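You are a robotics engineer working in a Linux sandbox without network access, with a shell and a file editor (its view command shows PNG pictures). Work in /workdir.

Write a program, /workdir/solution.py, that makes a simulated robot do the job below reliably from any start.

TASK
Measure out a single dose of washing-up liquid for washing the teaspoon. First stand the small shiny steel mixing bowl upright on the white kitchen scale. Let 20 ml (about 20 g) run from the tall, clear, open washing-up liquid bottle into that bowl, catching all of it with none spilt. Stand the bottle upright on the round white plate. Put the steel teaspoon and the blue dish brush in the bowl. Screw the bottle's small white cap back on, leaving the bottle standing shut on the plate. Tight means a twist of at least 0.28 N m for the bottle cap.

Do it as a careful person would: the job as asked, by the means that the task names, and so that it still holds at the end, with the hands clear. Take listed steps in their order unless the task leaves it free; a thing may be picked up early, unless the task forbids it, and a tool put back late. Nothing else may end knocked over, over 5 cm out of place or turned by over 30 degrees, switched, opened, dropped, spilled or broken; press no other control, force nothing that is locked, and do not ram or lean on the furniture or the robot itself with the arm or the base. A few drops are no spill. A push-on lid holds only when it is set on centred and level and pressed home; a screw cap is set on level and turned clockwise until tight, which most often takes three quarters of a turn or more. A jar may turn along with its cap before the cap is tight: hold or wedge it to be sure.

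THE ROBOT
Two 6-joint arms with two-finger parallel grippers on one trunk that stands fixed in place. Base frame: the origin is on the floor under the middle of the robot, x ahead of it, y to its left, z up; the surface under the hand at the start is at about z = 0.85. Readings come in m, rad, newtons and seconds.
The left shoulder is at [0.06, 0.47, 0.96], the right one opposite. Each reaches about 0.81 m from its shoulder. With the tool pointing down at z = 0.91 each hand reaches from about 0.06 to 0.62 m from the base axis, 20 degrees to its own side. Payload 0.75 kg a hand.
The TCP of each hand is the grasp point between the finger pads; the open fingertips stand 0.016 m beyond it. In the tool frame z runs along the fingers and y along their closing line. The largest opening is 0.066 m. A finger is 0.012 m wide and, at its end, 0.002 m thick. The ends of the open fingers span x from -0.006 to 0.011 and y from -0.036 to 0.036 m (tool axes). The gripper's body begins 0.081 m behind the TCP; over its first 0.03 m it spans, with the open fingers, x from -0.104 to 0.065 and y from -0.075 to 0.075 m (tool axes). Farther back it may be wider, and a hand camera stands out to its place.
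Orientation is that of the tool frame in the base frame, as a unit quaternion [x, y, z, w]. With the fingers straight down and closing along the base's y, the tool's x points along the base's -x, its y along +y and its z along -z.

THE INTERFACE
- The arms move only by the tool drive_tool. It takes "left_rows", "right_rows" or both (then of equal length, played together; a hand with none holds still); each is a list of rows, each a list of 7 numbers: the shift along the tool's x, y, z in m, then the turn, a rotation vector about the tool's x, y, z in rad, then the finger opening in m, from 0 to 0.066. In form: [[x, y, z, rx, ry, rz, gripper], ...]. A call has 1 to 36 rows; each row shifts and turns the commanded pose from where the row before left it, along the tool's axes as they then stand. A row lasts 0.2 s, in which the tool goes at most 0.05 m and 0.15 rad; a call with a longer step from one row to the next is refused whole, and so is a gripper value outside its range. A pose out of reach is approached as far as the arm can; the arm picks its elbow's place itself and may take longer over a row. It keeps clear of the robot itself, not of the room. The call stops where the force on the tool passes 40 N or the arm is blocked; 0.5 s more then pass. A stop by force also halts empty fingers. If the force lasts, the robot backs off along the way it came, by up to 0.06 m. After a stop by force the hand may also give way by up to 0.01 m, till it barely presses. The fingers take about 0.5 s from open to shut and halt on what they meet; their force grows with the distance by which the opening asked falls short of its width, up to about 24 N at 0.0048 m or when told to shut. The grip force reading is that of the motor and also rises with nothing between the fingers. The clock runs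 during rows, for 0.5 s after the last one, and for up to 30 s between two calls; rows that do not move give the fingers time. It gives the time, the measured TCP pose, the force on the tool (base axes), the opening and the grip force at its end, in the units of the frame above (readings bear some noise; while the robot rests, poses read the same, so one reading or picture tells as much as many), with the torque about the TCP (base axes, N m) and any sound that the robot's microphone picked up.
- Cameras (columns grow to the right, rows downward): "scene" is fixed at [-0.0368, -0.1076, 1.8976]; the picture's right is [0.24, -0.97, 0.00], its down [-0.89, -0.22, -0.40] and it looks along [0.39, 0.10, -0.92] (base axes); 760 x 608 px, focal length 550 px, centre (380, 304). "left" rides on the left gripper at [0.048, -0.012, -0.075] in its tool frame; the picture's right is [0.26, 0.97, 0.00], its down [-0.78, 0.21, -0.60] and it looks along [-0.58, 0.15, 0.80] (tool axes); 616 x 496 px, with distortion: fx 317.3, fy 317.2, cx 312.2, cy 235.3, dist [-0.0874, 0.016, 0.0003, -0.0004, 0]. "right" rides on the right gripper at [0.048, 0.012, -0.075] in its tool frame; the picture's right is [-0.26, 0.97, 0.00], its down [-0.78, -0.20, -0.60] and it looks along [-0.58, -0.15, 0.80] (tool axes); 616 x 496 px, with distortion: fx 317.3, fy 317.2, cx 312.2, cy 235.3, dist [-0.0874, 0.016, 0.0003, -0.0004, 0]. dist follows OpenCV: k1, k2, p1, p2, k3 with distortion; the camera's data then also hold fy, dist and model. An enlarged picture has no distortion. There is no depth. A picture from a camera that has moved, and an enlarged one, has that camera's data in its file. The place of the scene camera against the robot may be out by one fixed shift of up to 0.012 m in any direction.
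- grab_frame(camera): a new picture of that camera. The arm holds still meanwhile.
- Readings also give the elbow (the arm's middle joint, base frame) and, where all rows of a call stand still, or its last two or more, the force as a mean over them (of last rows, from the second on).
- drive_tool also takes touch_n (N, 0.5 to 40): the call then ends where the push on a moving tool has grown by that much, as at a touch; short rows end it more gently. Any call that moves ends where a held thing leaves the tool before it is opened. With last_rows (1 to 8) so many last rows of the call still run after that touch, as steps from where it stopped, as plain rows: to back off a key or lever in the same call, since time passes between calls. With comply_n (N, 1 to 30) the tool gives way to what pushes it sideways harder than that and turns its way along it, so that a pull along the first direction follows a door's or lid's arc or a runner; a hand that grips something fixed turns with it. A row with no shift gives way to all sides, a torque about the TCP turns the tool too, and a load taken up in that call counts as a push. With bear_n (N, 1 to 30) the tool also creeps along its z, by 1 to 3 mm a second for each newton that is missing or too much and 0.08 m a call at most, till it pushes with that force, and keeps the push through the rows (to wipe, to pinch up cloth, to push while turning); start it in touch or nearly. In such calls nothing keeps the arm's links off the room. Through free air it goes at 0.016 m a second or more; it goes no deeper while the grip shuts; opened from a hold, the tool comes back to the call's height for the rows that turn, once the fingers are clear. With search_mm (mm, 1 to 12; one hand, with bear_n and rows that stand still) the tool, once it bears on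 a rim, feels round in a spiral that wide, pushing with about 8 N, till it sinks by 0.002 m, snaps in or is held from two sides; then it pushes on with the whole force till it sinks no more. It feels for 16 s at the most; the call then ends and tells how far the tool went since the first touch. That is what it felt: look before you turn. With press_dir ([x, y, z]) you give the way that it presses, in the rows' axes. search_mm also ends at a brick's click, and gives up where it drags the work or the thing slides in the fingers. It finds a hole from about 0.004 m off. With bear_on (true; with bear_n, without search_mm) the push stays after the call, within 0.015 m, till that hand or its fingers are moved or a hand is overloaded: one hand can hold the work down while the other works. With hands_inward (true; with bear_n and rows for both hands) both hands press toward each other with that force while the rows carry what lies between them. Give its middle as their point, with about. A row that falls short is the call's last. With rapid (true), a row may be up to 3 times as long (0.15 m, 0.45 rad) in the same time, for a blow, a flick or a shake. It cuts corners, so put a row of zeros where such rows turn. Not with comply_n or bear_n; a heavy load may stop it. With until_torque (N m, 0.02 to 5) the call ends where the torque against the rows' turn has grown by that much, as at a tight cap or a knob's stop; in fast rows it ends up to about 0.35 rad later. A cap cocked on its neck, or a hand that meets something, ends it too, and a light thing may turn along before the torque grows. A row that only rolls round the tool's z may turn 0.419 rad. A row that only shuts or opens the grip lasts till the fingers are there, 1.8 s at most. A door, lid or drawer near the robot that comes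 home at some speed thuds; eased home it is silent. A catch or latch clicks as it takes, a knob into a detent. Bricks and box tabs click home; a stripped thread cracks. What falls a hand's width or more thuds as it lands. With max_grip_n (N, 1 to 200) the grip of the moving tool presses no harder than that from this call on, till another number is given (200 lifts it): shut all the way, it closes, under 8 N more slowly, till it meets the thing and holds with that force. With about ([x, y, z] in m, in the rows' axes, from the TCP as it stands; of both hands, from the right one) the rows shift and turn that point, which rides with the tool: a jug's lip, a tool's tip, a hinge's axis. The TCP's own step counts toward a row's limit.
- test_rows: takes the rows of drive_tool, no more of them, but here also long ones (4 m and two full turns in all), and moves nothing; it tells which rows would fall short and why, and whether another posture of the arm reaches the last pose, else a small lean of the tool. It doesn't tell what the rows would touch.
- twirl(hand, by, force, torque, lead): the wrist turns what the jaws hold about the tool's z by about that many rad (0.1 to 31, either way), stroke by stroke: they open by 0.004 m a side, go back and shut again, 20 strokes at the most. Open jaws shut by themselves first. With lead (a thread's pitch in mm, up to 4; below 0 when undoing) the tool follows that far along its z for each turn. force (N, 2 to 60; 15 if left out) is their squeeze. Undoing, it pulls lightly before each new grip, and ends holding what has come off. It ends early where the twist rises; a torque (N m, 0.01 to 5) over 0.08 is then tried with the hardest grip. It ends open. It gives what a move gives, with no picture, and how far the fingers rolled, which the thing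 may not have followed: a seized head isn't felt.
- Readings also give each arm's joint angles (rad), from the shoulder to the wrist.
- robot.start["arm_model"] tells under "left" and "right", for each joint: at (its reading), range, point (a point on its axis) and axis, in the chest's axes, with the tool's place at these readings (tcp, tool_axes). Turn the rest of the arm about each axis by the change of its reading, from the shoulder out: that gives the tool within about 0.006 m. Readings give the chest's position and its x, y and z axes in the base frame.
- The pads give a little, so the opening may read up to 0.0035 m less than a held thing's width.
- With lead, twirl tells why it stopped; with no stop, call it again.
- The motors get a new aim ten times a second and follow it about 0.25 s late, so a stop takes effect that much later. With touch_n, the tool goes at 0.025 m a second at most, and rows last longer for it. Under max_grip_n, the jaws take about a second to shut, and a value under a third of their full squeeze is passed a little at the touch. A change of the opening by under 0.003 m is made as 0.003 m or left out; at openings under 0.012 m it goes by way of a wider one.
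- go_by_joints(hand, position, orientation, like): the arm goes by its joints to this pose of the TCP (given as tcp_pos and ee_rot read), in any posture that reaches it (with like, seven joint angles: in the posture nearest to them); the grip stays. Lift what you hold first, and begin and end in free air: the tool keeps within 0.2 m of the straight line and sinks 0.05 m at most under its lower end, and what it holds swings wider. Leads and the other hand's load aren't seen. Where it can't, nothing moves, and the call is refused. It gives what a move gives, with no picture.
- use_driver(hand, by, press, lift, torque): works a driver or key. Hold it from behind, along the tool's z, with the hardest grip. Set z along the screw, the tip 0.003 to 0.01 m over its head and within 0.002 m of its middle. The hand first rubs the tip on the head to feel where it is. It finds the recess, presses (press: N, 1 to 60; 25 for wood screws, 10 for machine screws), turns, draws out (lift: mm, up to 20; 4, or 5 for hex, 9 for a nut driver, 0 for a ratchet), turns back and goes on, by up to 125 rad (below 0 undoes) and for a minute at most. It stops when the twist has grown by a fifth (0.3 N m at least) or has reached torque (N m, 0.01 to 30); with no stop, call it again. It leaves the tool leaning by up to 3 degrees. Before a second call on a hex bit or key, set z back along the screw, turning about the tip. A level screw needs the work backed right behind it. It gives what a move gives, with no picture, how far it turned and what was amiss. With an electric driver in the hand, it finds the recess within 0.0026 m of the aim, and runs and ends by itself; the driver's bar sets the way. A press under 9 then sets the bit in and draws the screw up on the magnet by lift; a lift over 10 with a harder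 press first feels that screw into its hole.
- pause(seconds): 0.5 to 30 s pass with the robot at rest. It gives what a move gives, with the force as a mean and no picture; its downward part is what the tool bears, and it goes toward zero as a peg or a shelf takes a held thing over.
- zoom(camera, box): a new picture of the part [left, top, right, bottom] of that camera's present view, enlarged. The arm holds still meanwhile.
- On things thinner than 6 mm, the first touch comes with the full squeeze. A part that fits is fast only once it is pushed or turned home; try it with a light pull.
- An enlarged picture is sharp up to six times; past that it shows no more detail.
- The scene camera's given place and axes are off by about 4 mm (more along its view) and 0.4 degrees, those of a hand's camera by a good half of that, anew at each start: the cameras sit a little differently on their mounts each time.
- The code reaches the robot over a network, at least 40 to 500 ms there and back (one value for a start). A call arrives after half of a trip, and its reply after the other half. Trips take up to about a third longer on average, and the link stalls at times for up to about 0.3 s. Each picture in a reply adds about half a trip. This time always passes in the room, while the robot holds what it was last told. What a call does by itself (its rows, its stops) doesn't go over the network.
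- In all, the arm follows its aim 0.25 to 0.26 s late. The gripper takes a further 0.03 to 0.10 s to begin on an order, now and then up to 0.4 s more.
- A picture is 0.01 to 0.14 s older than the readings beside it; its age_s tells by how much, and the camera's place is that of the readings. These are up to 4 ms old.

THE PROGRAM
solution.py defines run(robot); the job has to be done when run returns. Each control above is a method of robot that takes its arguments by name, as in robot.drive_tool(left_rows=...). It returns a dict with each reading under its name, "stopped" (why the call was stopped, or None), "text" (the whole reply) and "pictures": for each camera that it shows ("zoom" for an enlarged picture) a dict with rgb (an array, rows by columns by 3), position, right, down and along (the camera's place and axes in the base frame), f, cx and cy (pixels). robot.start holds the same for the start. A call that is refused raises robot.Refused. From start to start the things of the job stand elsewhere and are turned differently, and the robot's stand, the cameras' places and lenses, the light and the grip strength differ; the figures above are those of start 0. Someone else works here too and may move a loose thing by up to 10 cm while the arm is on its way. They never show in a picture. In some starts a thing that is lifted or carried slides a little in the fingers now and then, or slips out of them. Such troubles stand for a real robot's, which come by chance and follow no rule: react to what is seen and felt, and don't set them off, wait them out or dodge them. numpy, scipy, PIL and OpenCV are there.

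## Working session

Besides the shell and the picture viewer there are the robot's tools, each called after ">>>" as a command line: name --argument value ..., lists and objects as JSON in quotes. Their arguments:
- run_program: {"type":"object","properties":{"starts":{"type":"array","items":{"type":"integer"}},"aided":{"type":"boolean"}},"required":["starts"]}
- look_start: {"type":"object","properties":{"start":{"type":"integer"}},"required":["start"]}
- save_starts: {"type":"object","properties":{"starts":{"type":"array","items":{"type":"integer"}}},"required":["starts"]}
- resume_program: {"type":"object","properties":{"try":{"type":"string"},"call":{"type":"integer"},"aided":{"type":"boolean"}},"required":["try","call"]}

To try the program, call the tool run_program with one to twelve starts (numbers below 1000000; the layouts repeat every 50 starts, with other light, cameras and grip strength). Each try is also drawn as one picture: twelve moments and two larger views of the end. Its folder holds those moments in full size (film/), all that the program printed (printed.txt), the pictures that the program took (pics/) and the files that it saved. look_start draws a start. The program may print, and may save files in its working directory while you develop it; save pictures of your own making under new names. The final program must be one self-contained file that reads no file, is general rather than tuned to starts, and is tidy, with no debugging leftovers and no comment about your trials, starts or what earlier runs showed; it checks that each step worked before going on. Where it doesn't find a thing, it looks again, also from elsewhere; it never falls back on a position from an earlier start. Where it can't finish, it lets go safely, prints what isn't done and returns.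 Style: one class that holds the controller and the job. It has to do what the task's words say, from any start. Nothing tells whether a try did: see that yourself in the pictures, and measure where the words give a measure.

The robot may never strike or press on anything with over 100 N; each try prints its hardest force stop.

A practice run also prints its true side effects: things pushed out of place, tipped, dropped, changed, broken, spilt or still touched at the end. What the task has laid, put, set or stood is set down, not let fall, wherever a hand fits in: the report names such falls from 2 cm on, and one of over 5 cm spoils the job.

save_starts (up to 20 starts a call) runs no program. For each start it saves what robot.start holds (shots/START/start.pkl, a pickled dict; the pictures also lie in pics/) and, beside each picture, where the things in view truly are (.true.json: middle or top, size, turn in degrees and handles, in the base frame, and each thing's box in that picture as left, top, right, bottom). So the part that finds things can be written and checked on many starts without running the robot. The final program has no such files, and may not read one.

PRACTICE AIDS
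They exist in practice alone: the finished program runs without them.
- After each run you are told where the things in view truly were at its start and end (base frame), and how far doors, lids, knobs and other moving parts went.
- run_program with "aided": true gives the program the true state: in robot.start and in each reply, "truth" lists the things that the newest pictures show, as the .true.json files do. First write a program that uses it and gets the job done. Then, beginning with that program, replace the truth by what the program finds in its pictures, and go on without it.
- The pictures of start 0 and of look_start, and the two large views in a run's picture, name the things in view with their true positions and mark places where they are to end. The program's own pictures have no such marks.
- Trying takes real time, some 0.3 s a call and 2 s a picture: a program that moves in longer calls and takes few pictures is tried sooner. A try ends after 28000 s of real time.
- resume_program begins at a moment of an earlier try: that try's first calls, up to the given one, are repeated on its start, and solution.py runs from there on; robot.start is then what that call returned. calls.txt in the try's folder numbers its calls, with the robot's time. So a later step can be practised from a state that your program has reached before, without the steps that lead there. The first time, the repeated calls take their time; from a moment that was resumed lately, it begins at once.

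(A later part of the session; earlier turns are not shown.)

>>> run_program --starts '[113,138,251,224,267,268,271,273,277,280,283,286]' --aided true

```text
start 113: the program ran to its end; ended at 714 s after 421 calls; force stops 0; side effects: none; picture: runs/061_start113/film.png
truly, at the start (base frame, m): steel mixing bowl middle [0.56, 0.28, 0.9], turned -90.0 degrees; kitchen scale pan top [0.618, 0.07, 0.868], turned -90.0 degrees; washing-up liquid bottle middle [0.49, -0.09, 0.997], turned -82.0 degrees; side plate middle [0.498, -0.395, 0.86], turned 108.0 degrees; teaspoon middle [0.39, -0.018, 0.857], turned -136.0 degrees; dish brush middle [0.392, 0.187, 0.87], turned 88.0 degrees
truly, at the end (base frame, m): steel mixing bowl middle [0.61, 0.073, 0.918], turned -101.0 degrees; kitchen scale pan top [0.618, 0.07, 0.868], turned -90.0 degrees; washing-up liquid bottle middle [0.494, -0.394, 1.003], turned 122.0 degrees; side plate middle [0.498, -0.392, 0.86], turned 99.0 degrees; teaspoon middle [0.629, 0.075, 0.899], turned -160.0 degrees; dish brush middle [0.636, 0.028, 0.952], turned 118.0 degrees; bottle cap middle [0.494, -0.394, 1.152], turned 173.0 degrees
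truly, parts that move: kitchen scale tare button slides from 0 (shut) to 2 (open) mm: -0 at the start, -0 to -0 on the way, -0 at the end; left hot plate heat dial turns from 210 (shut) to 0 (open) degrees: 210 at the start, 210 to 210 on the way, 210 at the end; right hot plate heat dial turns from 210 (shut) to 0 (open) degrees: 210 at the start, 210 to 210 on the way, 210 at the end; timer dial turns from 0 (shut) to 355 (open) degrees: 0 at the start, 0 to 0 on the way, 0 at the end
g 286 173 put_spoon_in@244:the spoon isn't held

start 138: the program ran to its end; ended at 688 s after 426 calls; force stops 0; side effects: none; picture: runs/061_start138/film.png
truly, at the start (base frame, m): steel mixing bowl middle [0.51, 0.28, 0.9], turned -90.0 degrees; kitchen scale pan top [0.568, 0.07, 0.868], turned -90.0 degrees; washing-up liquid bottle middle [0.584, -0.162, 0.997], turned 16.0 degrees; side plate middle [0.383, -0.32, 0.86], turned 88.0 degrees; teaspoon middle [0.349, 0.004, 0.857], turned -103.0 degrees; dish brush middle [0.35, 0.23, 0.87], turned -90.0 degrees; wire brush middle [0.595, 0.419, 0.87], turned -86.0 degrees; faceted glass middle [0.62, -0.61, 0.895], turned -90.0 degrees
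truly, at the end (base frame, m): steel mixing bowl middle [0.572, 0.068, 0.918], turned -93.0 degrees; washing-up liquid bottle middle [0.378, -0.312, 1.003], turned 104.0 degrees; side plate middle [0.382, -0.32, 0.86], turned 84.0 degrees; teaspoon middle [0.586, 0.081, 0.899], turned -118.0 degrees; dish brush middle [0.623, 0.046, 0.954], turned 172.0 degrees; bottle cap middle [0.378, -0.312, 1.152], turned 174.0 degrees
truly, parts that move: kitchen scale tare button slides from 0 (shut) to 2 (open) mm: -0 at the start, -0 to -0 on the way, -0 at the end; left hot plate heat dial turns from 210 (shut) to 0 (open) degrees: 210 at the start, 210 to 210 on the way, 210 at the end; right hot plate heat dial turns from 210 (shut) to 0 (open) degrees: 210 at the start, 210 to 210 on the way, 210 at the end; timer dial turns from 0 (shut) to 355 (open) degrees: 0 at the start, 0 to 0 on the way, 0 at the end; spray bottle trigger turns from 0 (shut) to 20 (open) degrees: -0 at the start, -0 to -0 on the way, -0 at the end
g 286 173 stop@266 put_brush_in@266:the left arm was stopped in row 5 (left hand): the search:brush/scene

start 251: the program ran to its end; ended at 660 s after 425 calls; force stops 0; side effects: none; picture: runs/061_start251/film.png
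truly, at the start (base frame, m): steel mixing bowl middle [0.56, 0.28, 0.9], turned -90.0 degrees; kitchen scale pan top [0.618, 0.07, 0.868], turned -90.0 degrees; washing-up liquid bottle middle [0.663, -0.125, 0.997], turned -166.0 degrees; side plate middle [0.504, -0.39, 0.86], turned -83.0 degrees; teaspoon middle [0.386, -0.039, 0.857], turned 48.0 degrees; dish brush middle [0.367, 0.188, 0.87], turned -88.0 degrees
truly, at the end (base frame, m): steel mixing bowl middle [0.611, 0.07, 0.918], turned -101.0 degrees; washing-up liquid bottle middle [0.505, -0.39, 1.003], turned -67.0 degrees; side plate middle [0.504, -0.387, 0.86], turned -90.0 degrees; teaspoon middle [0.615, 0.049, 0.899], turned 126.0 degrees; dish brush middle [0.661, 0.062, 0.955], turned -176.0 degrees; bottle cap middle [0.505, -0.39, 1.152], turned 172.0 degrees
truly, parts that move: kitchen scale tare button slides from 0 (shut) to 2 (open) mm: -0 at the start, -0 to -0 on the way, -0 at the end; left hot plate heat dial turns from 210 (shut) to 0 (open) degrees: 210 at the start, 210 to 210 on the way, 210 at the end; right hot plate heat dial turns from 210 (shut) to 0 (open) degrees: 210 at the start, 210 to 210 on the way, 210 at the end; kettle lid turns from 0 (shut) to 82 (open) degrees: -0 at the start, -0 to -0 on the way, -0 at the end; timer dial turns from 0 (shut) to 355 (open) degrees: 0 at the start, 0 to 0 on the way, 0 at the end
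g 288 173

start 224: the program ran to its end; ended at 654 s after 412 calls; force stops 0; side effects: none; picture: runs/061_start224/film.png
truly, at the start (base frame, m): steel mixing bowl middle [0.51, 0.28, 0.9], turned -90.0 degrees; kitchen scale pan top [0.568, 0.07, 0.868], turned -90.0 degrees; washing-up liquid bottle middle [0.593, -0.101, 0.997], turned 143.0 degrees; side plate middle [0.394, -0.283, 0.86], turned -18.0 degrees; teaspoon middle [0.341, -0.024, 0.857], turned -154.0 degrees; dish brush middle [0.331, 0.161, 0.87], turned -94.0 degrees; wire brush middle [0.595, 0.419, 0.87], turned -86.0 degrees; faceted glass middle [0.62, -0.61, 0.895], turned -90.0 degrees
truly, at the end (base frame, m): steel mixing bowl middle [0.565, 0.067, 0.918], turned -93.0 degrees; washing-up liquid bottle middle [0.386, -0.275, 1.003], turned -65.0 degrees; side plate middle [0.393, -0.284, 0.86], turned -33.0 degrees; teaspoon middle [0.584, 0.054, 0.9], turned 176.0 degrees; dish brush middle [0.615, 0.064, 0.954], turned -178.0 degrees; bottle cap middle [0.386, -0.275, 1.152], turned 167.0 degrees
truly, parts that move: kitchen scale tare button slides from 0 (shut) to 2 (open) mm: -0 at the start, -0 to -0 on the way, -0 at the end; left hot plate heat dial turns from 210 (shut) to 0 (open) degrees: 210 at the start, 210 to 210 on the way, 210 at the end; right hot plate heat dial turns from 210 (shut) to 0 (open) degrees: 210 at the start, 210 to 210 on the way, 210 at the end; timer dial turns from 0 (shut) to 355 (open) degrees: 0 at the start, 0 to 0 on the way, 0 at the end
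g 288 173

start 267: the program ran to its end; ended at 646 s after 399 calls; force stops 0; side effects: none; picture: runs/061_start267/film.png
truly, at the start (base frame, m): steel mixing bowl middle [0.46, 0.23, 0.9], turned -90.0 degrees; kitchen scale pan top [0.518, 0.02, 0.868], turned -90.0 degrees; washing-up liquid bottle middle [0.441, -0.155, 0.997], turned -166.0 degrees; side plate middle [0.366, -0.319, 0.86], turned -173.0 degrees; teaspoon middle [0.318, -0.029, 0.857], turned -118.0 degrees; dish brush middle [0.293, 0.227, 0.87], turned 78.0 degrees; wire brush middle [0.545, 0.369, 0.87], turned -86.0 degrees; bottle cap middle [0.52, -0.28, 0.872], turned -90.0 degrees; rusty scourer middle [0.58, 0.57, 0.86], turned -90.0 degrees; faceted glass middle [0.57, -0.66, 0.895], turned -90.0 degrees; steel scourer middle [0.57, 0.66, 0.866], turned -90.0 degrees
truly, at the end (base frame, m): steel mixing bowl middle [0.516, 0.023, 0.918], turned -87.0 degrees; washing-up liquid bottle middle [0.363, -0.316, 1.003], turned -71.0 degrees; side plate middle [0.364, -0.317, 0.86], turned -174.0 degrees; teaspoon middle [0.534, 0.016, 0.899], turned 176.0 degrees; dish brush middle [0.526, -0.027, 0.953], turned 100.0 degrees; bottle cap middle [0.363, -0.316, 1.152], turned 172.0 degrees
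truly, parts that move: kitchen scale tare button slides from 0 (shut) to 2 (open) mm: -0 at the start, -0 to -0 on the way, -0 at the end; left hot plate heat dial turns from 210 (shut) to 0 (open) degrees: 210 at the start, 210 to 210 on the way, 210 at the end; spray bottle trigger turns from 0 (shut) to 20 (open) degrees: -0 at the start, -0 to -0 on the way, -0 at the end; right hot plate heat dial turns from 210 (shut) to 0 (open) degrees: 210 at the start, 210 to 210 on the way, 210 at the end; timer dial turns from 0 (shut) to 355 (open) degrees: 0 at the start, 0 to 0 on the way, 0 at the end
g 286 173 stop@336 spiral

start 268: the program ran to its end; ended at 765 s after 505 calls; force stops 0; side effects: none; picture: runs/061_start268/film.png
truly, at the start (base frame, m): steel mixing bowl middle [0.51, 0.23, 0.9], turned -90.0 degrees; kitchen scale pan top [0.568, 0.02, 0.868], turned -90.0 degrees; washing-up liquid bottle middle [0.557, -0.192, 0.997], turned 83.0 degrees; side plate middle [0.422, -0.459, 0.86], turned 72.0 degrees; teaspoon middle [0.347, -0.107, 0.857], turned 134.0 degrees; dish brush middle [0.35, 0.18, 0.87], turned -90.0 degrees; wire brush middle [0.595, 0.369, 0.87], turned -86.0 degrees; bottle cap middle [0.57, -0.28, 0.872], turned -90.0 degrees
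truly, at the end (base frame, m): steel mixing bowl middle [0.562, 0.021, 0.918], turned -91.0 degrees; washing-up liquid bottle middle [0.424, -0.464, 1.003], turned -66.0 degrees; side plate middle [0.422, -0.453, 0.86], turned 63.0 degrees; teaspoon middle [0.579, 0.014, 0.899], turned 145.0 degrees; dish brush middle [0.608, 0.034, 0.955], turned -171.0 degrees; bottle cap middle [0.424, -0.464, 1.152], turned 177.0 degrees
truly, parts that move: kitchen scale tare button slides from 0 (shut) to 2 (open) mm: -0 at the start, -0 to -0 on the way, -0 at the end; left hot plate heat dial turns from 210 (shut) to 0 (open) degrees: 210 at the start, 210 to 210 on the way, 210 at the end; right hot plate heat dial turns from 210 (shut) to 0 (open) degrees: 210 at the start, 210 to 210 on the way, 210 at the end; timer dial turns from 0 (shut) to 355 (open) degrees: 0 at the start, 0 to 0 on the way, 0 at the end; spray bottle trigger turns from 0 (shut) to 20 (open) degrees: -0 at the start, -0 to -0 on the way, -0 at the end
g 287 173 search:bowl/scene

start 271: the program ran to its end; ended at 723 s after 414 calls; force stops 0; side effects: none; picture: runs/061_start271/film.png
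truly, at the start (base frame, m): steel mixing bowl middle [0.51, 0.28, 0.9], turned -90.0 degrees; kitchen scale pan top [0.568, 0.07, 0.868], turned -90.0 degrees; washing-up liquid bottle middle [0.457, -0.086, 0.997], turned 128.0 degrees; side plate middle [0.372, -0.278, 0.86], turned -99.0 degrees; teaspoon middle [0.35, -0.014, 0.857], turned 59.0 degrees; dish brush middle [0.331, 0.202, 0.87], turned -94.0 degrees; wire brush middle [0.595, 0.419, 0.87], turned -86.0 degrees; faceted glass middle [0.62, -0.61, 0.895], turned -90.0 degrees
truly, at the end (base frame, m): steel mixing bowl middle [0.562, 0.067, 0.918], turned -92.0 degrees; kitchen scale pan top [0.568, 0.07, 0.868], turned -90.0 degrees; washing-up liquid bottle middle [0.366, -0.267, 1.003], turned 114.0 degrees; side plate middle [0.371, -0.275, 0.86], turned -113.0 degrees; teaspoon middle [0.561, 0.043, 0.901], turned 119.0 degrees; dish brush middle [0.609, 0.051, 0.955], turned 171.0 degrees; bottle cap middle [0.366, -0.267, 1.152], turned -168.0 degrees
truly, parts that move: kitchen scale tare button slides from 0 (shut) to 2 (open) mm: -0 at the start, -0 to -0 on the way, -0 at the end; left hot plate heat dial turns from 210 (shut) to 0 (open) degrees: 210 at the start, 210 to 210 on the way, 210 at the end; right hot plate heat dial turns from 210 (shut) to 0 (open) degrees: 210 at the start, 210 to 210 on the way, 210 at the end; timer dial turns from 0 (shut) to 355 (open) degrees: 0 at the start, 0 to 0 on the way, 0 at the end
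g 287 173

start 273: the program ran to its end; ended at 686 s after 476 calls; force stops 1, the hardest at 40 N; side effects: none; picture: runs/061_start273/film.png
truly, at the start (base frame, m): steel mixing bowl middle [0.51, 0.38, 0.9], turned -90.0 degrees; kitchen scale pan top [0.568, 0.17, 0.868], turned -90.0 degrees; washing-up liquid bottle middle [0.529, -0.047, 0.997], turned -98.0 degrees; side plate middle [0.395, -0.211, 0.86], turned -92.0 degrees; teaspoon middle [0.341, -0.016, 0.857], turned 2.0 degrees; dish brush middle [0.35, 0.33, 0.87], turned -90.0 degrees; wire brush middle [0.595, 0.519, 0.87], turned -86.0 degrees; faceted glass middle [0.62, -0.51, 0.895], turned -90.0 degrees
truly, at the end (base frame, m): steel mixing bowl middle [0.569, 0.174, 0.918], turned -87.0 degrees; kitchen scale pan top [0.568, 0.17, 0.868], turned -90.0 degrees; washing-up liquid bottle middle [0.375, -0.216, 1.003], turned 118.0 degrees; side plate middle [0.376, -0.217, 0.86], turned -86.0 degrees; teaspoon middle [0.558, 0.179, 0.899], turned -8.0 degrees; dish brush middle [0.609, 0.207, 0.952], turned -140.0 degrees; bottle cap middle [0.375, -0.216, 1.152], turned 159.0 degrees
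truly, parts that move: kitchen scale tare button slides from 0 (shut) to 2 (open) mm: -0 at the start, -0 to -0 on the way, -0 at the end; left hot plate heat dial turns from 210 (shut) to 0 (open) degrees: 210 at the start, 210 to 210 on the way, 210 at the end; kettle switch turns from 0 (shut) to 14 (open) degrees: 0 at the start, 0 to 0 on the way, 0 at the end; right hot plate heat dial turns from 210 (shut) to 0 (open) degrees: 210 at the start, 210 to 210 on the way, 210 at the end; timer dial turns from 0 (shut) to 355 (open) degrees: 0 at the start, 0 to 0 on the way, 0 at the end; spray bottle trigger turns from 0 (shut) to 20 (open) degrees: -0 at the start, -0 to -0 on the way, -0 at the end
g 287 173 stop@334 spiral shut_bottle@338:the cap doesn't sit straight in the hand

start 277: the program ran to its end; ended at 715 s after 378 calls; force stops 0; side effects: none; picture: runs/061_start277/film.png
truly, at the start (base frame, m): steel mixing bowl middle [0.56, 0.33, 0.9], turned -90.0 degrees; kitchen scale pan top [0.618, 0.12, 0.868], turned -90.0 degrees; washing-up liquid bottle middle [0.603, -0.029, 0.997], turned -178.0 degrees; side plate middle [0.526, -0.325, 0.86], turned -88.0 degrees; teaspoon middle [0.383, -0.075, 0.857], turned -73.0 degrees; dish brush middle [0.368, 0.285, 0.87], turned -90.0 degrees
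truly, at the end (base frame, m): steel mixing bowl middle [0.619, 0.127, 0.918], turned -86.0 degrees; washing-up liquid bottle middle [0.53, -0.325, 1.003], turned 112.0 degrees; side plate middle [0.526, -0.324, 0.86], turned -95.0 degrees; teaspoon middle [0.62, 0.141, 0.9], turned -56.0 degrees; dish brush middle [0.669, 0.141, 0.952], turned -158.0 degrees
truly, parts that move: kitchen scale tare button slides from 0 (shut) to 2 (open) mm: -0 at the start, -0 to -0 on the way, -0 at the end; left hot plate heat dial turns from 210 (shut) to 0 (open) degrees: 210 at the start, 210 to 210 on the way, 210 at the end; right hot plate heat dial turns from 210 (shut) to 0 (open) degrees: 210 at the start, 210 to 210 on the way, 210 at the end; timer dial turns from 0 (shut) to 355 (open) degrees: 0 at the start, 0 to 0 on the way, 0 at the end
g 293 173

start 280: the program ran to its end; ended at 730 s after 450 calls; force stops 0; side effects: none; picture: runs/061_start280/film.png
truly, at the start (base frame, m): steel mixing bowl middle [0.51, 0.38, 0.9], turned -90.0 degrees; kitchen scale pan top [0.568, 0.17, 0.868], turned -90.0 degrees; washing-up liquid bottle middle [0.562, 0.009, 0.997], turned -107.0 degrees; side plate middle [0.392, -0.187, 0.86], turned -175.0 degrees; teaspoon middle [0.425, 0.022, 0.857], turned -158.0 degrees; dish brush middle [0.356, 0.364, 0.87], turned 85.0 degrees; wire brush middle [0.595, 0.519, 0.87], turned -86.0 degrees; faceted glass middle [0.62, -0.51, 0.895], turned -90.0 degrees
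truly, at the end (base frame, m): steel mixing bowl middle [0.57, 0.185, 0.918], turned -82.0 degrees; kitchen scale pan top [0.568, 0.17, 0.868], turned -90.0 degrees; washing-up liquid bottle middle [0.382, -0.183, 1.003], turned -69.0 degrees; side plate middle [0.39, -0.191, 0.86], turned -172.0 degrees; teaspoon middle [0.566, 0.179, 0.9], turned -175.0 degrees; dish brush middle [0.597, 0.141, 0.952], turned 117.0 degrees
truly, parts that move: kitchen scale tare button slides from 0 (shut) to 2 (open) mm: -0 at the start, -0 to -0 on the way, -0 at the end; left hot plate heat dial turns from 210 (shut) to 0 (open) degrees: 210 at the start, 210 to 210 on the way, 210 at the end; kettle switch turns from 0 (shut) to 14 (open) degrees: 0 at the start, 0 to 0 on the way, 0 at the end; right hot plate heat dial turns from 210 (shut) to 0 (open) degrees: 210 at the start, 210 to 210 on the way, 210 at the end; kettle lid turns from 0 (shut) to 82 (open) degrees: -0 at the start, -0 to -0 on the way, -0 at the end; timer dial turns from 0 (shut) to 355 (open) degrees: 0 at the start, 0 to 0 on the way, 0 at the end
g 288 173 dose@133:the bottle has slid in the fingers stop@279 put_spoon_in@279:the left arm was stopped in row 5 (left hand): the

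start 283: the program ran to its end; ended at 549 s after 361 calls; force stops 0; side effects: none; picture: runs/061_start283/film.png
truly, at the start (base frame, m): steel mixing bowl middle [0.46, 0.33, 0.9], turned -90.0 degrees; kitchen scale pan top [0.518, 0.12, 0.868], turned -90.0 degrees; washing-up liquid bottle middle [0.411, -0.032, 0.997], turned 107.0 degrees; side plate middle [0.343, -0.266, 0.86], turned -110.0 degrees; teaspoon middle [0.285, -0.021, 0.857], turned 54.0 degrees; dish brush middle [0.3, 0.28, 0.87], turned -90.0 degrees; wire brush middle [0.545, 0.469, 0.87], turned -86.0 degrees; faceted glass middle [0.57, -0.56, 0.895], turned -90.0 degrees; faceted glass middle [0.58, -0.68, 0.895], turned -90.0 degrees
truly, at the end (base frame, m): steel mixing bowl middle [0.513, 0.119, 0.918], turned -90.0 degrees; washing-up liquid bottle middle [0.345, -0.27, 1.003], turned -56.0 degrees; side plate middle [0.343, -0.266, 0.86], turned -110.0 degrees; teaspoon middle [0.519, 0.102, 0.898], turned 111.0 degrees; dish brush middle [0.553, 0.15, 0.952], turned -140.0 degrees; bottle cap middle [0.345, -0.27, 1.152], turned 163.0 degrees
truly, parts that move: kitchen scale tare button slides from 0 (shut) to 2 (open) mm: -0 at the start, -0 to -0 on the way, -0 at the end; left hot plate heat dial turns from 210 (shut) to 0 (open) degrees: 210 at the start, 210 to 210 on the way, 210 at the end; right hot plate heat dial turns from 210 (shut) to 0 (open) degrees: 210 at the start, 210 to 210 on the way, 210 at the end; timer dial turns from 0 (shut) to 355 (open) degrees: 0 at the start, 0 to 0 on the way, 0 at the end
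g 286 173

start 286: the program ran to its end; ended at 451 s after 234 calls; force stops 0; side effects: none; picture: runs/061_start286/film.png
truly, at the start (base frame, m): steel mixing bowl middle [0.51, 0.28, 0.9], turned -90.0 degrees; kitchen scale pan top [0.568, 0.07, 0.868], turned -90.0 degrees; washing-up liquid bottle middle [0.515, -0.15, 0.997], turned 175.0 degrees; side plate middle [0.39, -0.322, 0.86], turned -2.0 degrees; teaspoon middle [0.338, -0.074, 0.857], turned 36.0 degrees; dish brush middle [0.35, 0.23, 0.87], turned -90.0 degrees; wire brush middle [0.595, 0.419, 0.87], turned -86.0 degrees; faceted glass middle [0.62, -0.61, 0.895], turned -90.0 degrees
truly, at the end (base frame, m): steel mixing bowl middle [0.51, 0.28, 0.9], turned -90.0 degrees; kitchen scale pan top [0.568, 0.07, 0.868], turned -90.0 degrees; washing-up liquid bottle middle [0.515, -0.15, 0.997], turned 175.0 degrees; side plate middle [0.39, -0.322, 0.86], turned -2.0 degrees; teaspoon middle [0.338, -0.074, 0.857], turned 36.0 degrees; dish brush middle [0.35, 0.23, 0.87], turned -90.0 degrees
truly, parts that move: kitchen scale tare button slides from 0 (shut) to 2 (open) mm: -0 at the start, -0 to -0 on the way, -0 at the end; left hot plate heat dial turns from 210 (shut) to 0 (open) degrees: 210 at the start, 210 to 210 on the way, 210 at the end; spray bottle trigger turns from 0 (shut) to 20 (open) degrees: -0 at the start, -0 to -0 on the way, -0 at the end; right hot plate heat dial turns from 210 (shut) to 0 (open) degrees: 210 at the start, 210 to 210 on the way, 210 at the end
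Nothing is done: the right camera's place can't be found.
g None None survey@62:the right camera's place can't be found survey@119:the right camera's place can't be found survey@176:the right camera's place can't be found survey@233:the right camera's place can't be found
```

```bash
cd /workdir; tmp/sum.sh 061; sed -n '/def calibrate/,$p' src/c_camera.py | head -150; grep -n "def " src/c_camera.py
```

```text
061_start113: W 173 173 177 182 186 189 192 192 192 216 286  T 0.17 0.38 0.50 0.62 
061_start138: W 173 176 179 182 186 189 192 192 216 216 286  T 0.51 0.51 0.53 0.61 
061_start224: W 173 174 177 179 184 188 191 194 194 218 288  T 0.31 0.37 0.49 0.59 
061_start251: W 173 173 175 180 183 187 191 194 194 218 288  T 0.48 0.52 0.55 0.62 
061_start267: W 173 173 173 176 182 185 188 192 192 216 286  T 0.46 0.48 0.54 0.62 
061_start268: W 173 173 176 181 185 187 190 193 193 217 287  T 0.47 0.53 0.55 0.61 
061_start271: W 173 173 175 179 182 187 191 193 193 217 287  T 0.37 0.44 0.52 0.62 
061_start273: W 173 173 177 182 185 187 191 193 193 217 287  T 0.37 0.40 0.52 0.58 
061_start277: W 173 173 173 173 173 173 173 197 198 222 293  T 0.49 0.56 0.54 0.69 
061_start280: W 174 177 181 183 187 191 193 194 194 218 288  T 0.37 0.45 0.47 0.59 
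061_start283: W 173 173 173 179 184 188 190 192 192 216 286  T 0.31 0.45 0.53 0.61 
061_start286: W  T Nothing is done: the right camera's place can't be found. 
    def calibrate(self, hand):
        """Look at the counter from the most telling postures until four pictures have fitted the map."""
        self.note_fingertips(self.grab(hand))
        stations, used = self.stations(hand), 0
        for _ in range(min(10, len(stations))):
            known = sum(map(self.telling, self.sightings), np.eye(len(SPREAD)))
            gains = [np.linalg.slogdet(known + tells)[1] - 0.7 * np.abs(q - self.joints(hand)).max() for q, tells in stations]
            self.travel(hand, stations.pop(int(np.argmax(gains)))[0])
            view = self.grab(hand)
            self.note_fingertips(view)
            used += self.learn_from(view)
            if used == 4:
                break
        if used < 2:
            raise RuntimeError(f"the {hand} camera's place can't be found")

    def calibrate_all(self):
        self.draw_map()
        for hand in HANDS:
            self.calibrate(hand)
            self.park(hand)

3:    def view(self, camera, picture):
9:    def corrected(self, view, errors=None):
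22:    def project(view, points):
34:    def inside(view, pixels, border=1):
38:    def sample(self, view, points, image=None):
44:    def grab(self, camera):
49:    def enlarge(self, view, point, reach):
62:    def map_points(rows, columns):
65:    def on_counter(self, points, errors=None):
72:    def faint_marks(self, view, points):
84:    def draw_map(self):
97:    def clear_marks(marks, least, share):
104:    def match_marks(self, view, reach, most):
114:    def nudged(self, view, change):
117:    def rough_fit(self, view, spread, reach):
139:    def register(self, view):
159:            def misses(change):
167:    def note_fingertips(self, view):
183:    def tip_misses(self, hand, errors):
191:    def mark_misses(self, sighting, errors):
195:    def learn_from(self, view):
202:        def misses(errors):
213:    def foreseen(self, hand, q):
220:    def telling(self, sighting):
226:    def stations(self, hand):
243:    def calibrate(self, hand):
259:    def calibrate_all(self):
```

```bash
cd /workdir; sed -n 1,60p runs/061_start286/log.txt | cut -c1-200; echo; grep -n "WEIGH\|STEP" runs/061_start277/log.txt | cut -c1-150 | head -60
```

```text
[0 0.0 r0] ==== STEP survey
[1 3.8 r2]   drive 15 l p [0.1976 0.6279 1.1615] err [-2.4 -2.1  1.5] [-0.  -0.5 -0.1] q [-0.86 -0.44  1.65  0.01  1.92 -0.01] F [7.3, 7.3, 8.8] T [0.19, -0.24, -0.02] gap 0.0659 0
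[2 7.7 r4]   drive 15 r p [ 0.1982 -0.6288  1.1623] err [-1.8  1.2  2.3] [-0.1 -0.8  0.4] q [-0.86 -0.44  1.65  0.01  1.92 -0.02] F [8.1, -6.3, 6.9] T [-0.27, -0.21, -0.03] gap 0.0659 0
[2 7.7 r4] SEARCH scale scene None
[4 7.7 r8] LOCATE scale scene fit 0.75 OK [0.5625 0.0649 0.85   0.    ] moved 1.9 off [-5.5 -5.1]  v004_scene.pkl 1.4s
[4 7.7 r8] SEARCH bowl scene None
[6 7.7 r10] LOCATE bowl scene fit 0.84 OK [ 0.5054  0.2742  0.85   -0.    ] moved 2.7 off [-4.6 -5.8]  v006_scene.pkl 1.2s
[6 7.7 r10] SEARCH plate scene None
[8 7.7 r13] LOCATE plate scene fit 0.90 OK [ 0.3839 -0.3264  0.85   -0.    ] moved 4.3 off [-6.1 -4.4]  v008_scene.pkl 1.0s
[8 7.7 r13] SEARCH bottle scene None
[10 7.7 r22] LOCATE bottle scene fit 0.67 OK [ 0.5092 -0.155   0.85   -0.1   ] moved 1.9 off [-5.8 -5. ] -0.7 v010_scene.pkl 3.1s
[18 26.2 r38]   drive 20 l p [0.4541 0.4086 1.0819] err [-0.6  1.9  3.6] [ 0.1 -0.3  0.2] q [ 0.3  -0.16  1.77 -0.34  1.11  0.46] F [1.0, 0.5, 6.9] T [0.02, 0.32, 0.06] gap 0.0659 0
[20 27.7 r44] learn left True [(16, 0.22)] scene [-0.02  0.02  0.05] [ 1.7  0.2 -0.1] zeros [ 0.29  0.04  0.09  1.05  0.58 -2.11] mount [-0.02 -0.    0.14] [-1.9 -2.4  2.1] 4.5s
[21 33.1 r47]   drive 8 l p [0.4758 0.1236 1.0769] err [ 1.3 -0.3  2.1] [ 0.3 -0.5  0.1] q [0.59 0.19 1.46 0.4  0.83 1.44] F [-13.9, 9.4, -5.6] T [0.26, 0.16, -0.16] gap 0.0659 0
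[23 34.4 r50] learn left True [(16, 0.22), (30, 0.15)] scene [-0.03  0.11 -0.12] [ 2.5  2.  -2.4] zeros [-0.06  0.03  0.25  1.2   0.27 -2.59] mount [ 0.01 -0.06  0.15] [-1.9 -2.5  2.2] 1.9s
[24 40.6 r53]   drive 19 l p [0.4246 0.5117 1.0617] err [ 0.2 -5.3  2.7] [-0.2 -0.3 -0.2] q [-0.05 -0.23  1.88 -0.13  1.1  -1.21] F [13.9, -0.1, 3.6] T [-0.12, -0.29, -0.02] gap 0.0659 0
[26 41.9 r60] learn left True [(16, 0.24), (30, 0.19), (20, 0.21)] scene [-0.    0.04 -0.08] [-0.4  2.9 -2.6] zeros [-0.04 -0.12  0.28  1.06  0.71 -2.39] mount [ 0.27 -0.15  0.19] [-1.9 -2.   2.3] 4.4
[27 47.2 r63]   drive 8 l p [0.5453 0.4982 1.0605] err [-2.4  0.8  2.9] [-0.3 -0.3  0.1] q [-0.29  0.18  1.48  0.65  1.18 -0.37] F [-16.1, -3.8, -4.9] T [0.14, 0.14, -0.12] gap 0.0659 0
[29 48.5 r65] learn left True [(16, 0.28), (30, 0.22), (20, 0.22), (14, 0.21)] scene [ 0.08 -0.08 -0.08] [-0.5  2.2 -0.2] zeros [-0.09 -0.07  0.21  0.88  0.61 -2.38] mount [ 0.21 -0.08  0.19] [-2.  -2
[30 52.8 r67]   drive 11 l p [0.2011 0.6312 1.16  ] err [ 1.1  1.2 -0. ] [-0.2 -0.6  0.1] q [-0.86 -0.42  1.65  0.01  1.91 -0.  ] F [7.3, 6.4, 8.7] T [0.09, -0.24, -0.09] gap 0.0659 0
[33 58.8 r74]   drive 12 r p [ 0.4211 -0.5109  1.0646] err [-1.2 -1.   4.6] [ 0.3 -0.3 -0.3] q [-0.16 -0.11  1.7   0.08  1.37  0.15] F [-1.5, -0.3, 5.1] T [-0.06, 0.4, 0.12] gap 0.0659 0
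[35 60.3 r79] learn right True [(30, 0.22), (20, 0.23), (14, 0.2), (12, 0.3)] scene [ 0.06 -0.08 -0.04] [0.1 2.7 0.5] zeros [ 0.29 -0.    0.07 -2.24  1.09 -1.87] mount [ 0.01 -0.01  0.02] [-0.7 -1.3 -
[36 65.5 r82]   drive 7 r p [ 0.5107 -0.3395  1.0783] err [-0.6 -0.1  2.1] [-0.6 -0.1  0.3] q [ 0.07 -0.    1.72  0.68  0.92  0.99] F [-4.0, -1.0, 1.3] T [-0.13, 0.13, 0.16] gap 0.0659 0
[38 66.8 r85] learn right False  scene [ 0.06 -0.08 -0.04] [0.1 2.7 0.5] zeros [ 0.29 -0.    0.07 -2.24  1.09 -1.87] mount [ 0.01 -0.01  0.02] [-0.7 -1.3 -0.3] 1.5s
[39 70.0 r87]   drive 7 r p [ 0.4339 -0.2407  1.0507] err [ 1.3 -0.  -1.1] [-0.3 -0.6  0.2] q [ 0.47 -0.08  1.82  0.25  0.85  1.71] F [13.5, 5.8, 3.3] T [-0.09, 0.25, 0.08] gap 0.0659 0
[41 71.3 r91] learn right False  scene [ 0.06 -0.08 -0.04] [0.1 2.7 0.5] zeros [ 0.29 -0.    0.07 -2.24  1.09 -1.87] mount [ 0.01 -0.01  0.02] [-0.7 -1.3 -0.3] 2.1s
[42 75.6 r94]   drive 12 r p [ 0.4023 -0.0946  1.0775] err [-0.1 -1.1  2.1] [ 0.1 -0.2 -0. ] q [ 1.01  0.22  1.36 -0.51  1.17  2.3 ] F [-7.8, -14.4, -7.5] T [0.32, -0.12, 0.19] gap 0.0659 0
[44 76.9 r97] learn right False  scene [ 0.06 -0.08 -0.04] [0.1 2.7 0.5] zeros [ 0.29 -0.    0.07 -2.24  1.09 -1.87] mount [ 0.01 -0.01  0.02] [-0.7 -1.3 -0.3] 1.1s
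[45 82.6 r100]   drive 19 r p [ 0.2468 -0.3221  1.0706] err [ 0.4  1.1 -2.6] [-0.7 -0.2  0.6] q [ 1.04 -0.86  2.39 -0.53  1.02  2.79] F [0.5, 7.9, 6.9] T [-0.35, 0.07, -0.18] gap 0.0659 0
[47 83.9 r104] learn right False  scene [ 0.06 -0.08 -0.04] [0.1 2.7 0.5] zeros [ 0.29 -0.    0.07 -2.24  1.09 -1.87] mount [ 0.01 -0.01  0.02] [-0.7 -1.3 -0.3] 2.4s
[48 89.0 r107]   drive 16 r p [ 0.4496 -0.3128  1.136 ] err [-1.2  2.9  2.7] [-0.1  0.   0.3] q [ 0.1  -0.15  1.7   0.71  1.13  1.03] F [-11.6, 0.5, -7.5] T [-0.09, -0.23, -0.24] gap 0.0659 0
[50 90.3 r110] learn right False  scene [ 0.06 -0.08 -0.04] [0.1 2.7 0.5] zeros [ 0.29 -0.    0.07 -2.24  1.09 -1.87] mount [ 0.01 -0.01  0.02] [-0.7 -1.3 -0.3] 1.5s
[51 97.7 r114]   drive 15 r p [ 0.4938 -0.429   1.0663] err [0.7 1.9 3.3] [ 0.5 -0.1 -0.2] q [ 0.12  0.29  1.17 -0.04  1.71 -0.99] F [-17.8, -3.8, -8.7] T [0.12, -0.34, -0.03] gap 0.0659 0
[53 99.0 r118] learn right False  scene [ 0.06 -0.08 -0.04] [0.1 2.7 0.5] zeros [ 0.29 -0.    0.07 -2.24  1.09 -1.87] mount [ 0.01 -0.01  0.02] [-0.7 -1.3 -0.3] 2.0s
[54 105.3 r122]   drive 21 r p [ 0.3169 -0.0538  1.0559] err [ 0.7 -1.6 -0.7] [-0.6  0.  -0.5] q [ 1.26  0.46  1.07 -0.63  1.66 -0.42] F [-0.6, -0.6, 4.6] T [-0.27, 0.23, -0.11] gap 0.0659 0
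[56 106.6 r127] learn right False  scene [ 0.06 -0.08 -0.04] [0.1 2.7 0.5] zeros [ 0.29 -0.    0.07 -2.24  1.09 -1.87] mount [ 0.01 -0.01  0.02] [-0.7 -1.3 -0.3] 2.6s
[57 112.4 r130]   drive 19 r p [ 0.4203 -0.3732  1.0668] err [-1.4  2.2  0.2] [ 0.2 -0.2  0.3] q [ 0.29 -0.41  2.16 -0.1   0.6  -1.68] F [12.0, 5.3, 4.6] T [-0.17, 0.36, 0.0] gap 0.0659 0
[59 113.7 r135] learn right False  scene [ 0.06 -0.08 -0.04] [0.1 2.7 0.5] zeros [ 0.29 -0.    0.07 -2.24  1.09 -1.87] mount [ 0.01 -0.01  0.02] [-0.7 -1.3 -0.3] 2.8s
[60 119.2 r138]   drive 9 r p [ 0.3574 -0.3544  1.0623] err [ 0.3 -0.5  0.5] [ 0.2 -0.4 -0. ] q [ 0.26 -0.57  2.27  0.27  0.73 -0.45] F [9.8, 4.8, 4.7] T [-0.16, 0.13, 0.07] gap 0.0659 0
[62 120.5 r142] learn right False  scene [ 0.06 -0.08 -0.04] [0.1 2.7 0.5] zeros [ 0.29 -0.    0.07 -2.24  1.09 -1.87] mount [ 0.01 -0.01  0.02] [-0.7 -1.3 -0.3] 2.4s
[62 120.5 r142] MISHAP survey Traceback (most recent call last):
  File "solution.py", line 1807, in logged
    try: return step()
                ~~~~^^
  File "solution.py", line 1205, in survey
    self.calibrate_all()
    ~~~~~~~~~~~~~~~~~~^^
  File "solution.py", line 811, in calibrate_all
    self.calibrate(hand)
    ~~~~~~~~~~~~~~^^^^^^
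  File "solution.py", line 806, in calibrate
    raise RuntimeError(f"the {hand} camera's place can't be found")
RuntimeError: the right camera's place can't be found

[63 126.2 r145]   drive 19 r p [ 0.2011 -0.6271  1.1584] err [ 1.1  2.9 -1.6] [ 1.  -0.5  0.1] q [-0.85 -0.43  1.66  0.02  1.92  0.  ] F [-4.7, 7.5, -10.6] T [-0.17, -0.28, 0.03] gap 0.0659 0
[63 126.2 r145] ==== STEP survey
[64 126.2 r147] LOCATE scale scene fit 0.76 OK [0.5644 0.069  0.85   0.    ] moved 4.5 off [-3.6 -1. ]  v064_scene.pkl 2.1s
[65 126.2 r149] LOCATE bowl scene fit 0.83 OK [ 0.5071  0.2783  0.85   -0.    ] moved 4.4 off [-2.9 -1.7]  v065_scene.pkl 1.3s
[66 126.2 r150] LOCATE plate scene fit 0.90 OK [ 0.3856 -0.3223  0.85   -0.    ] moved 4.4 off [-4.4 -0.3]  v066_scene.pkl 1.1s
[67 126.2 r152] LOCATE bottle scene fit 0.67 OK [ 0.5109 -0.1507  0.85   -0.125 ] moved 4.6 off [-4.1 -0.7] -2.2 v067_scene.pkl 2.4s

1:[0 0.0 r0] ==== STEP survey
41:[55 101.5 r210] ==== STEP stand_bowl
70:[81 169.6 r245] ==== STEP prepare
114:[123 248.3 r299] ==== STEP dose
130:[141 292.2 r338] WEIGH 173 q6 109.54
133:[146 301.1 r352] WEIGH 173 q6 42.97
135:[148 304.5 r356] WEIGH 173 q6 34.72
137:[150 307.6 r359] WEIGH 173 q6 34.03
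139:[152 310.8 r363] WEIGH 173 q6 32.42
141:[154 313.9 r367] WEIGH 173 q6 31.56
143:[156 317.0 r371] WEIGH 173 q6 29.96
145:[158 320.0 r374] WEIGH 173 q6 29.16
147:[160 323.1 r378] WEIGH 173 q6 26.92
149:[162 326.1 r397] WEIGH 173 q6 26.35
151:[164 329.2 r404] WEIGH 173 q6 25.32
153:[166 332.3 r412] WEIGH 173 q6 24.46
155:[168 335.4 r419] WEIGH 173 q6 22.85
157:[170 338.3 r426] WEIGH 173 q6 21.82
159:[172 341.6 r433] WEIGH 173 q6 21.37
161:[174 344.7 r453] WEIGH 173 q6 18.56
163:[180 354.7 r548] WEIGH 197 q6 17.93
166:[186 367.0 r604] WEIGH 198 q6 108.23
169:[187 374.0 r610] ==== STEP stand_bottle
193:[209 410.4 r647] ==== STEP put_spoon_in
218:[235 460.1 r691] WEIGH 222 q6 -0.58
221:[236 467.0 r695] ==== STEP put_brush_in
247:[264 516.0 r742] WEIGH 293 q6 -0.58
250:[265 522.8 r746] ==== STEP shut_bottle
253:[267 522.8 r749] ==== STEP bring_plate_near
355:[368 680.5 r919] ==== STEP return_plate
```

```bash
cd /workdir; sed -n 3,242p src/c_camera.py
```

```text
    def view(self, camera, picture):
        """A picture with its camera's data and the arm's posture."""
        return dict(picture, camera=camera, q=None if camera == "scene" else self.read_joints(camera),
                    position=np.array(picture["position"], float),
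                    axes=np.array([picture[name] for name in ("right", "down", "along")], float).T)

    def corrected(self, view, errors=None):
        """The view with its camera where it truly is."""
        errors = self.errors if errors is None else errors
        if view["camera"] == "scene":
            return dict(view, position=view["position"] + errors[3:6], axes=self.turn(errors[:3]) @ view["axes"])
        hand = view["camera"]
        mount = errors[12 + 12 * HANDS.index(hand):][:6]
        point, axes = self.forward(hand, view["q"])
        true_point, true_axes = self.forward(hand, view["q"] + self.zeros(hand, errors))
        return dict(view, position=true_point + true_axes @ (axes.T @ (view["position"] - point) + mount[3:]),
                    axes=true_axes @ self.turn(mount[:3]) @ axes.T @ view["axes"])

    @staticmethod
    def project(view, points):
        """The pixels at which points show."""
        local = (np.asarray(points) - view["position"]) @ view["axes"]
        x, y = (local[..., k] / np.maximum(local[..., 2], 1e-3) for k in (0, 1))
        if view.get("dist") is not None:
            k1, k2, p1, p2, k3 = view["dist"]
            r = np.minimum(x * x + y * y, 4)
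            scale = 1 + r * (k1 + r * (k2 + r * k3))
            x, y = x * scale + 2 * p1 * x * y + p2 * (r + 2 * x * x), y * scale + p1 * (r + 2 * y * y) + 2 * p2 * x * y
        return np.stack([view["cx"] + view["f"] * x, view["cy"] + view.get("fy", view["f"]) * y], -1)

    @staticmethod
    def inside(view, pixels, border=1):
        height, width = view["rgb"].shape[:2]
        return ((pixels > border) & (pixels < [width - 1 - border, height - 1 - border])).all(-1)

    def sample(self, view, points, image=None):
        """The picture's colours at a grid of points, and which of them are in view."""
        pixels = self.project(view, points).astype(np.float32)
        image = view["rgb"] if image is None else image
        return cv2.remap(image, pixels, None, cv2.INTER_LINEAR, borderMode=cv2.BORDER_REPLICATE), self.inside(view, pixels)

    def grab(self, camera):
        if camera != "scene":
            self.ask("pause", seconds=0.5)
        return self.view(camera, self.ask("grab_frame", camera=camera)["pictures"][camera])

    def enlarge(self, view, point, reach):
        """A new, enlarged picture by the view's camera of all within reach of a point."""
        placed = self.corrected(view)
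        size = np.array(view["rgb"].shape[1::-1], float)
        half = reach * view["f"] / max((point - placed["position"]) @ placed["axes"][:, 2], 0.02)
        half = size * np.clip(half / size[1], 1 / 14, 0.49)
        middle = np.clip(self.project(placed, point), half + 1, size - half - 1)
        reply = self.ask("zoom", camera=view["camera"], box=[*(middle - half).tolist(), *(middle + half).tolist()])
        return self.view(view["camera"], reply["pictures"]["zoom"])

    # ------------------------------------------------------------------ calibration by the water marks on the counter

    @staticmethod
    def map_points(rows, columns):
        return np.stack([MAP_CORNER[0] - CELL * rows, MAP_CORNER[1] - CELL * columns, COUNTER + 0.0 * rows], -1)

    def on_counter(self, points, errors=None):
        """Where points of the map, which is drawn with the scene camera as given, truly lie."""
        errors = self.errors if errors is None else errors
        eye = self.cameras["scene"]["position"] + errors[3:6]
        rays = (points - self.cameras["scene"]["position"]) @ self.turn(errors[:3]).T
        return eye + rays * (COUNTER - eye[2]) / rays[..., 2:]

    def faint_marks(self, view, points):
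        """The faint bright marks that the view shows at a grid of points, and where it shows bare counter."""
        image, seen = self.sample(view, points)
        height = view["position"][2] - COUNTER
        seen &= ((points - view["position"]) ** 2).sum(-1) < 0.0035 * height * view["f"]
        grey = image.mean(-1, dtype=np.float32)
        level = np.log(grey + 8)
        marks = cv2.GaussianBlur(level, (0, 0), 1.2) - cv2.GaussianBlur(level, (0, 0), 4)
        other = ~seen | (marks < -0.06) | (marks > 0.16) | (grey < 35)
        bare = cv2.dilate(other.astype(np.uint8), cv2.getStructuringElement(cv2.MORPH_ELLIPSE, (19, 19))) == 0
        return marks * bare, bare

    def draw_map(self):
        """Map the marks on the counter from enlarged pictures of the scene camera."""
        points = self.map_points(*np.indices(MAP_SHAPE))
        self.marks, known = np.zeros(MAP_SHAPE, np.float32), np.zeros(MAP_SHAPE, bool)
        whole = self.grab("scene")
        tiles = [self.enlarge(whole, np.array([0.5, y, COUNTER]), 0.235) for y in STRIPS]
        for view in tiles + [whole]:
            marks, bare = self.faint_marks(view, points)
            bare &= self.sample(view, points, self.unhidden(self.corrected(view), "counter", COUNTER * UP))[0] > 0.5
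            self.marks[bare & ~known] = marks[bare & ~known]
            known |= bare

    @staticmethod
    def clear_marks(marks, least, share):
        """The cells of a map's marks, the clearest first, that have at least a share of bare counter around them."""
        strength = cv2.GaussianBlur(np.maximum(marks, 0) ** 2, (0, 0), 4)
        peaks = (strength == cv2.dilate(strength, np.ones((17, 17)))) & (strength > least ** 2)
        cells = np.argwhere(peaks & (cv2.blur(np.float32(marks != 0), (23, 23)) > share))
        return cells[np.argsort(-strength[tuple(cells.T)])]

    def match_marks(self, view, reach, most):
        """For the clearest marks in a view: their cells, and how well they fit the map at each shift within reach."""
        marks, _ = self.faint_marks(view, self.on_counter(self.map_points(*np.indices(MAP_SHAPE))))
        cells, half = self.clear_marks(marks, 0.006, 0.8)[:most], 11
        padded, patches, span = np.pad(self.marks, reach + half), np.pad(marks, half), 2 * (reach + half) + 1
        grain = np.random.default_rng(0).normal(0, 0.002, (span, span)).astype(np.float32)
        fits = [cv2.matchTemplate(padded[i:i + span, j:j + span] + grain, patches[i:i + 2 * half + 1, j:j + 2 * half + 1],
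                                  cv2.TM_CCOEFF_NORMED) for i, j in cells]
        return cells, np.array(fits)

    def nudged(self, view, change):
        return dict(view, position=view["position"] + change[3:], axes=self.turn(change[:3]) @ view["axes"])

    def rough_fit(self, view, spread, reach):
        """The turn and shift of a hand's camera that lays most of the marks in its view on marks of the map."""
        cells, fits = self.match_marks(view, reach, 45)
        if len(cells) < 5:
            return None
        widened = np.array([cv2.dilate(fit, np.ones((7, 7))) for fit in fits])
        peaks = np.argwhere((fits == widened) & (fits > 0.55))
        peaks = peaks[np.argsort(-fits[tuple(peaks.T)])[:4 * len(cells)]]
        if len(peaks) < 4:
            return None
        rays = self.map_points(*cells.T) - view["position"]
        motions = [np.cross(axis, rays) for axis in np.eye(3)] + [axis + 0 * rays for axis in np.eye(3)]
        slopes = np.stack([(m - rays * m[:, 2:] / rays[:, 2:])[:, :2] for m in motions], -1) * spread / CELL
        triples = peaks[np.random.default_rng(0).integers(len(peaks), size=(30000, 3))]
        a, b = slopes[triples[..., 0]].reshape(-1, 6, 6) / 1.5, (reach - triples[..., 1:]).reshape(-1, 6, 1) / 1.5
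        guesses = np.linalg.solve(a.transpose(0, 2, 1) @ a + np.eye(6), a.transpose(0, 2, 1) @ b)[..., 0]
        shifts = np.rint(reach - np.einsum("nij,kj->kni", slopes, guesses)).astype(int)
        within = ((shifts >= 0) & (shifts <= 2 * reach)).all(-1)
        shifts = shifts.clip(0, 2 * reach)
        agreement = (widened[np.arange(len(cells)), shifts[..., 0], shifts[..., 1]] - 0.45).clip(0) * within
        return guesses[np.argmax(agreement.sum(1) - 0.02 * (guesses ** 2).sum(1))] * spread

    def register(self, view):
        """Pixels of a hand's picture and the points of the map that they show, or None."""
        placed = self.corrected(view)
        known = sum(sighting[0]["camera"] == view["camera"] for sighting in self.sightings) >= 3
        spread = np.repeat([0.015, 0.004] if known else [0.05, 0.012], 3)
        change = self.rough_fit(placed, spread, 25 if known else 70)
        if change is None:
            return None
        for reach in (9, 4):
            pixels, cells = [], []
            for cell, fit in zip(*self.match_marks(self.nudged(placed, change), reach, 70)):
                i, j = np.unravel_index(fit.argmax(), fit.shape)
                if fit[i, j] > 0.6 and 0 < min(i, j) and max(i, j) < 2 * reach:
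                    fine = [0.5 * (a - c) / (a - 2 * b + c) for a, b, c in (fit[i - 1:i + 2, j], fit[i, j - 1:j + 2])]
                    pixels.append(self.project(self.nudged(placed, change), self.on_counter(self.map_points(*cell))))
                    cells.append(cell + np.add([i, j], fine) - reach)
            if len(cells) < 7:
                return None
            pixels, points = np.array(pixels), self.map_points(*np.transpose(cells))

            def misses(change):
                return self.project(self.nudged(placed, change), self.on_counter(points)) - pixels

            change = least_squares(lambda c: np.r_[2 * misses(c).ravel(), 0.3 * c / spread], change, loss="cauchy",
                                   x_scale=spread).x
        good = np.linalg.norm(misses(change), axis=1) < 1.2
        return (pixels[good], points[good]) if good.sum() >= max(7, 0.7 * len(good)) else None

    def note_fingertips(self, view):
        """Add up how well the open fingertips' outlines fit a hand's picture at each shift."""
        hand, level = view["camera"], np.log(view["rgb"].mean(-1, dtype=np.float32) + 30)
        shifts = np.mgrid[-22:22.1:0.5, -22:22.1:0.5].reshape(2, -1).T
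        mirror, fits = np.array([SIDE[hand], 1]), []
        for outline in TIP_OUTLINES:
            sides = np.diff(outline, axis=0)
            points = (outline[:-1] + np.linspace(0.08, 0.92, 14)[:, None, None] * sides).reshape(-1, 2)
            outward = np.tile(0.8 * sides[:, ::-1] * [1, -1] / np.linalg.norm(sides, axis=1)[:, None], (14, 1))
            centre = np.array([view["cx"], 0])
            out, within = (cv2.remap(level, ((points + step - centre) * mirror + centre + shifts[:, None]).astype(np.float32),
                                     None, cv2.INTER_LINEAR) for step in (outward, -outward))
            fits.append(np.minimum(out - within, 0.8).mean(1))
        total = fits + self.tips.get(hand, {"total": np.zeros(1)})["total"]
        self.tips[hand] = {"total": total, "shifts": shifts[total.argmax(1)], "view": dict(view, rgb=None)}

    def tip_misses(self, hand, errors):
        """How far the fingertips show from where they would with these errors, in pixels."""
        view, middles = self.tips[hand]["view"], TIP_MIDDLES * [1, SIDE[hand], 1]
        point, axes = self.forward(hand, view["q"])
        true_point, true_axes = self.forward(hand, view["q"] + self.zeros(hand, errors))
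        shown = self.project(view, point + middles @ axes.T) + self.tips[hand]["shifts"]
        return (self.project(self.corrected(view, errors), true_point + middles @ true_axes.T) - shown).ravel()

    def mark_misses(self, sighting, errors):
        view, pixels, points = sighting
        return (self.project(self.corrected(view, errors), self.on_counter(points, errors)) - pixels).ravel()

    def learn_from(self, view):
        """Refine the cameras' places and the joints' zeros with a hand's picture. Tells whether it was of use."""
        match = self.register(view)
        if match is None:
            return False
        sightings = self.sightings + [(dict(view, rgb=None), *match)]

        def misses(errors):
            pixels = [self.mark_misses(sighting, errors) for sighting in sightings]
            pixels += [self.tip_misses(hand, errors) for hand in self.tips]
            return np.r_[1.5 * np.concatenate(pixels), errors / SPREAD]

        errors = least_squares(misses, self.errors, x_scale=SPREAD, loss="soft_l1", f_scale=2, max_nfev=12).x
        if np.abs(self.mark_misses(sightings[-1], errors)).mean() > 0.9 or np.abs(errors / SPREAD).max() > 4.5:
            return False
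        self.sightings, self.errors = sightings, errors
        return True

    def foreseen(self, hand, q):
        """The view, without its picture, that a hand's camera has at the true joint angles q."""
        view = self.cameras[hand]
        (point, axes), (to_point, to_axes) = self.forward(hand, view["q"]), self.forward(hand, q - self.zeros(hand))
        return dict(view, q=q - self.zeros(hand), axes=to_axes @ axes.T @ view["axes"],
                    position=to_point + to_axes @ axes.T @ (view["position"] - point))

    def telling(self, sighting):
        """What a sighting tells about the errors, as an information matrix in units of their spread."""
        here = self.mark_misses(sighting, self.errors)
        slopes = np.array([self.mark_misses(sighting, self.errors + 0.01 * step) - here for step in np.diag(SPREAD)]) / 0.01
        return slopes @ slopes.T / (0.1 + 0.01 * len(here))

    def stations(self, hand):
        """Postures in free air from which a hand's camera has many marks in view, with what each would tell."""
        marks, found = self.map_points(*self.clear_marks(self.marks, 0.011, 0.97).T), []
        least, most = [0.24, 0.05, 1.05, -1.8, 0.7, -2.2], [0.56, 0.55, 1.25, 0.4, 1.7, 2.2]
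        for x, y, z, azimuth, pitch, roll in np.random.default_rng(0).uniform(least, most, (1500, 6)):
            for q in self.postures(hand, np.array([x, y * SIDE[hand], z]), self.tool(azimuth * SIDE[hand], pitch, roll), 0.15):
                view = self.foreseen(hand, q)
                pixels, rays = self.project(view, marks), marks - view["position"]
                far = np.linalg.norm(rays, axis=1)
                between_fingers = np.abs(pixels[:, 0] - view["cx"]) < 30 + 0.25 * pixels[:, 1]
                seen = self.inside(view, pixels, 15) & (between_fingers | (pixels[:, 1] < 135))
                seen &= (far < 0.52) & (rays[:, 0] > -0.2 * far)
                if q[2] > 0.9 and abs(q[3]) < 1.4 and q[4] > 0.3 and seen.sum() > 5 and self.clearance(hand, [q]) > 0.04:
                    found.append((seen.sum(), q, (view, pixels[seen], marks[seen])))
        found.sort(key=lambda station: -station[0])
        return [(q, self.telling(sighting)) for _, q, sighting in found[:80]]
```

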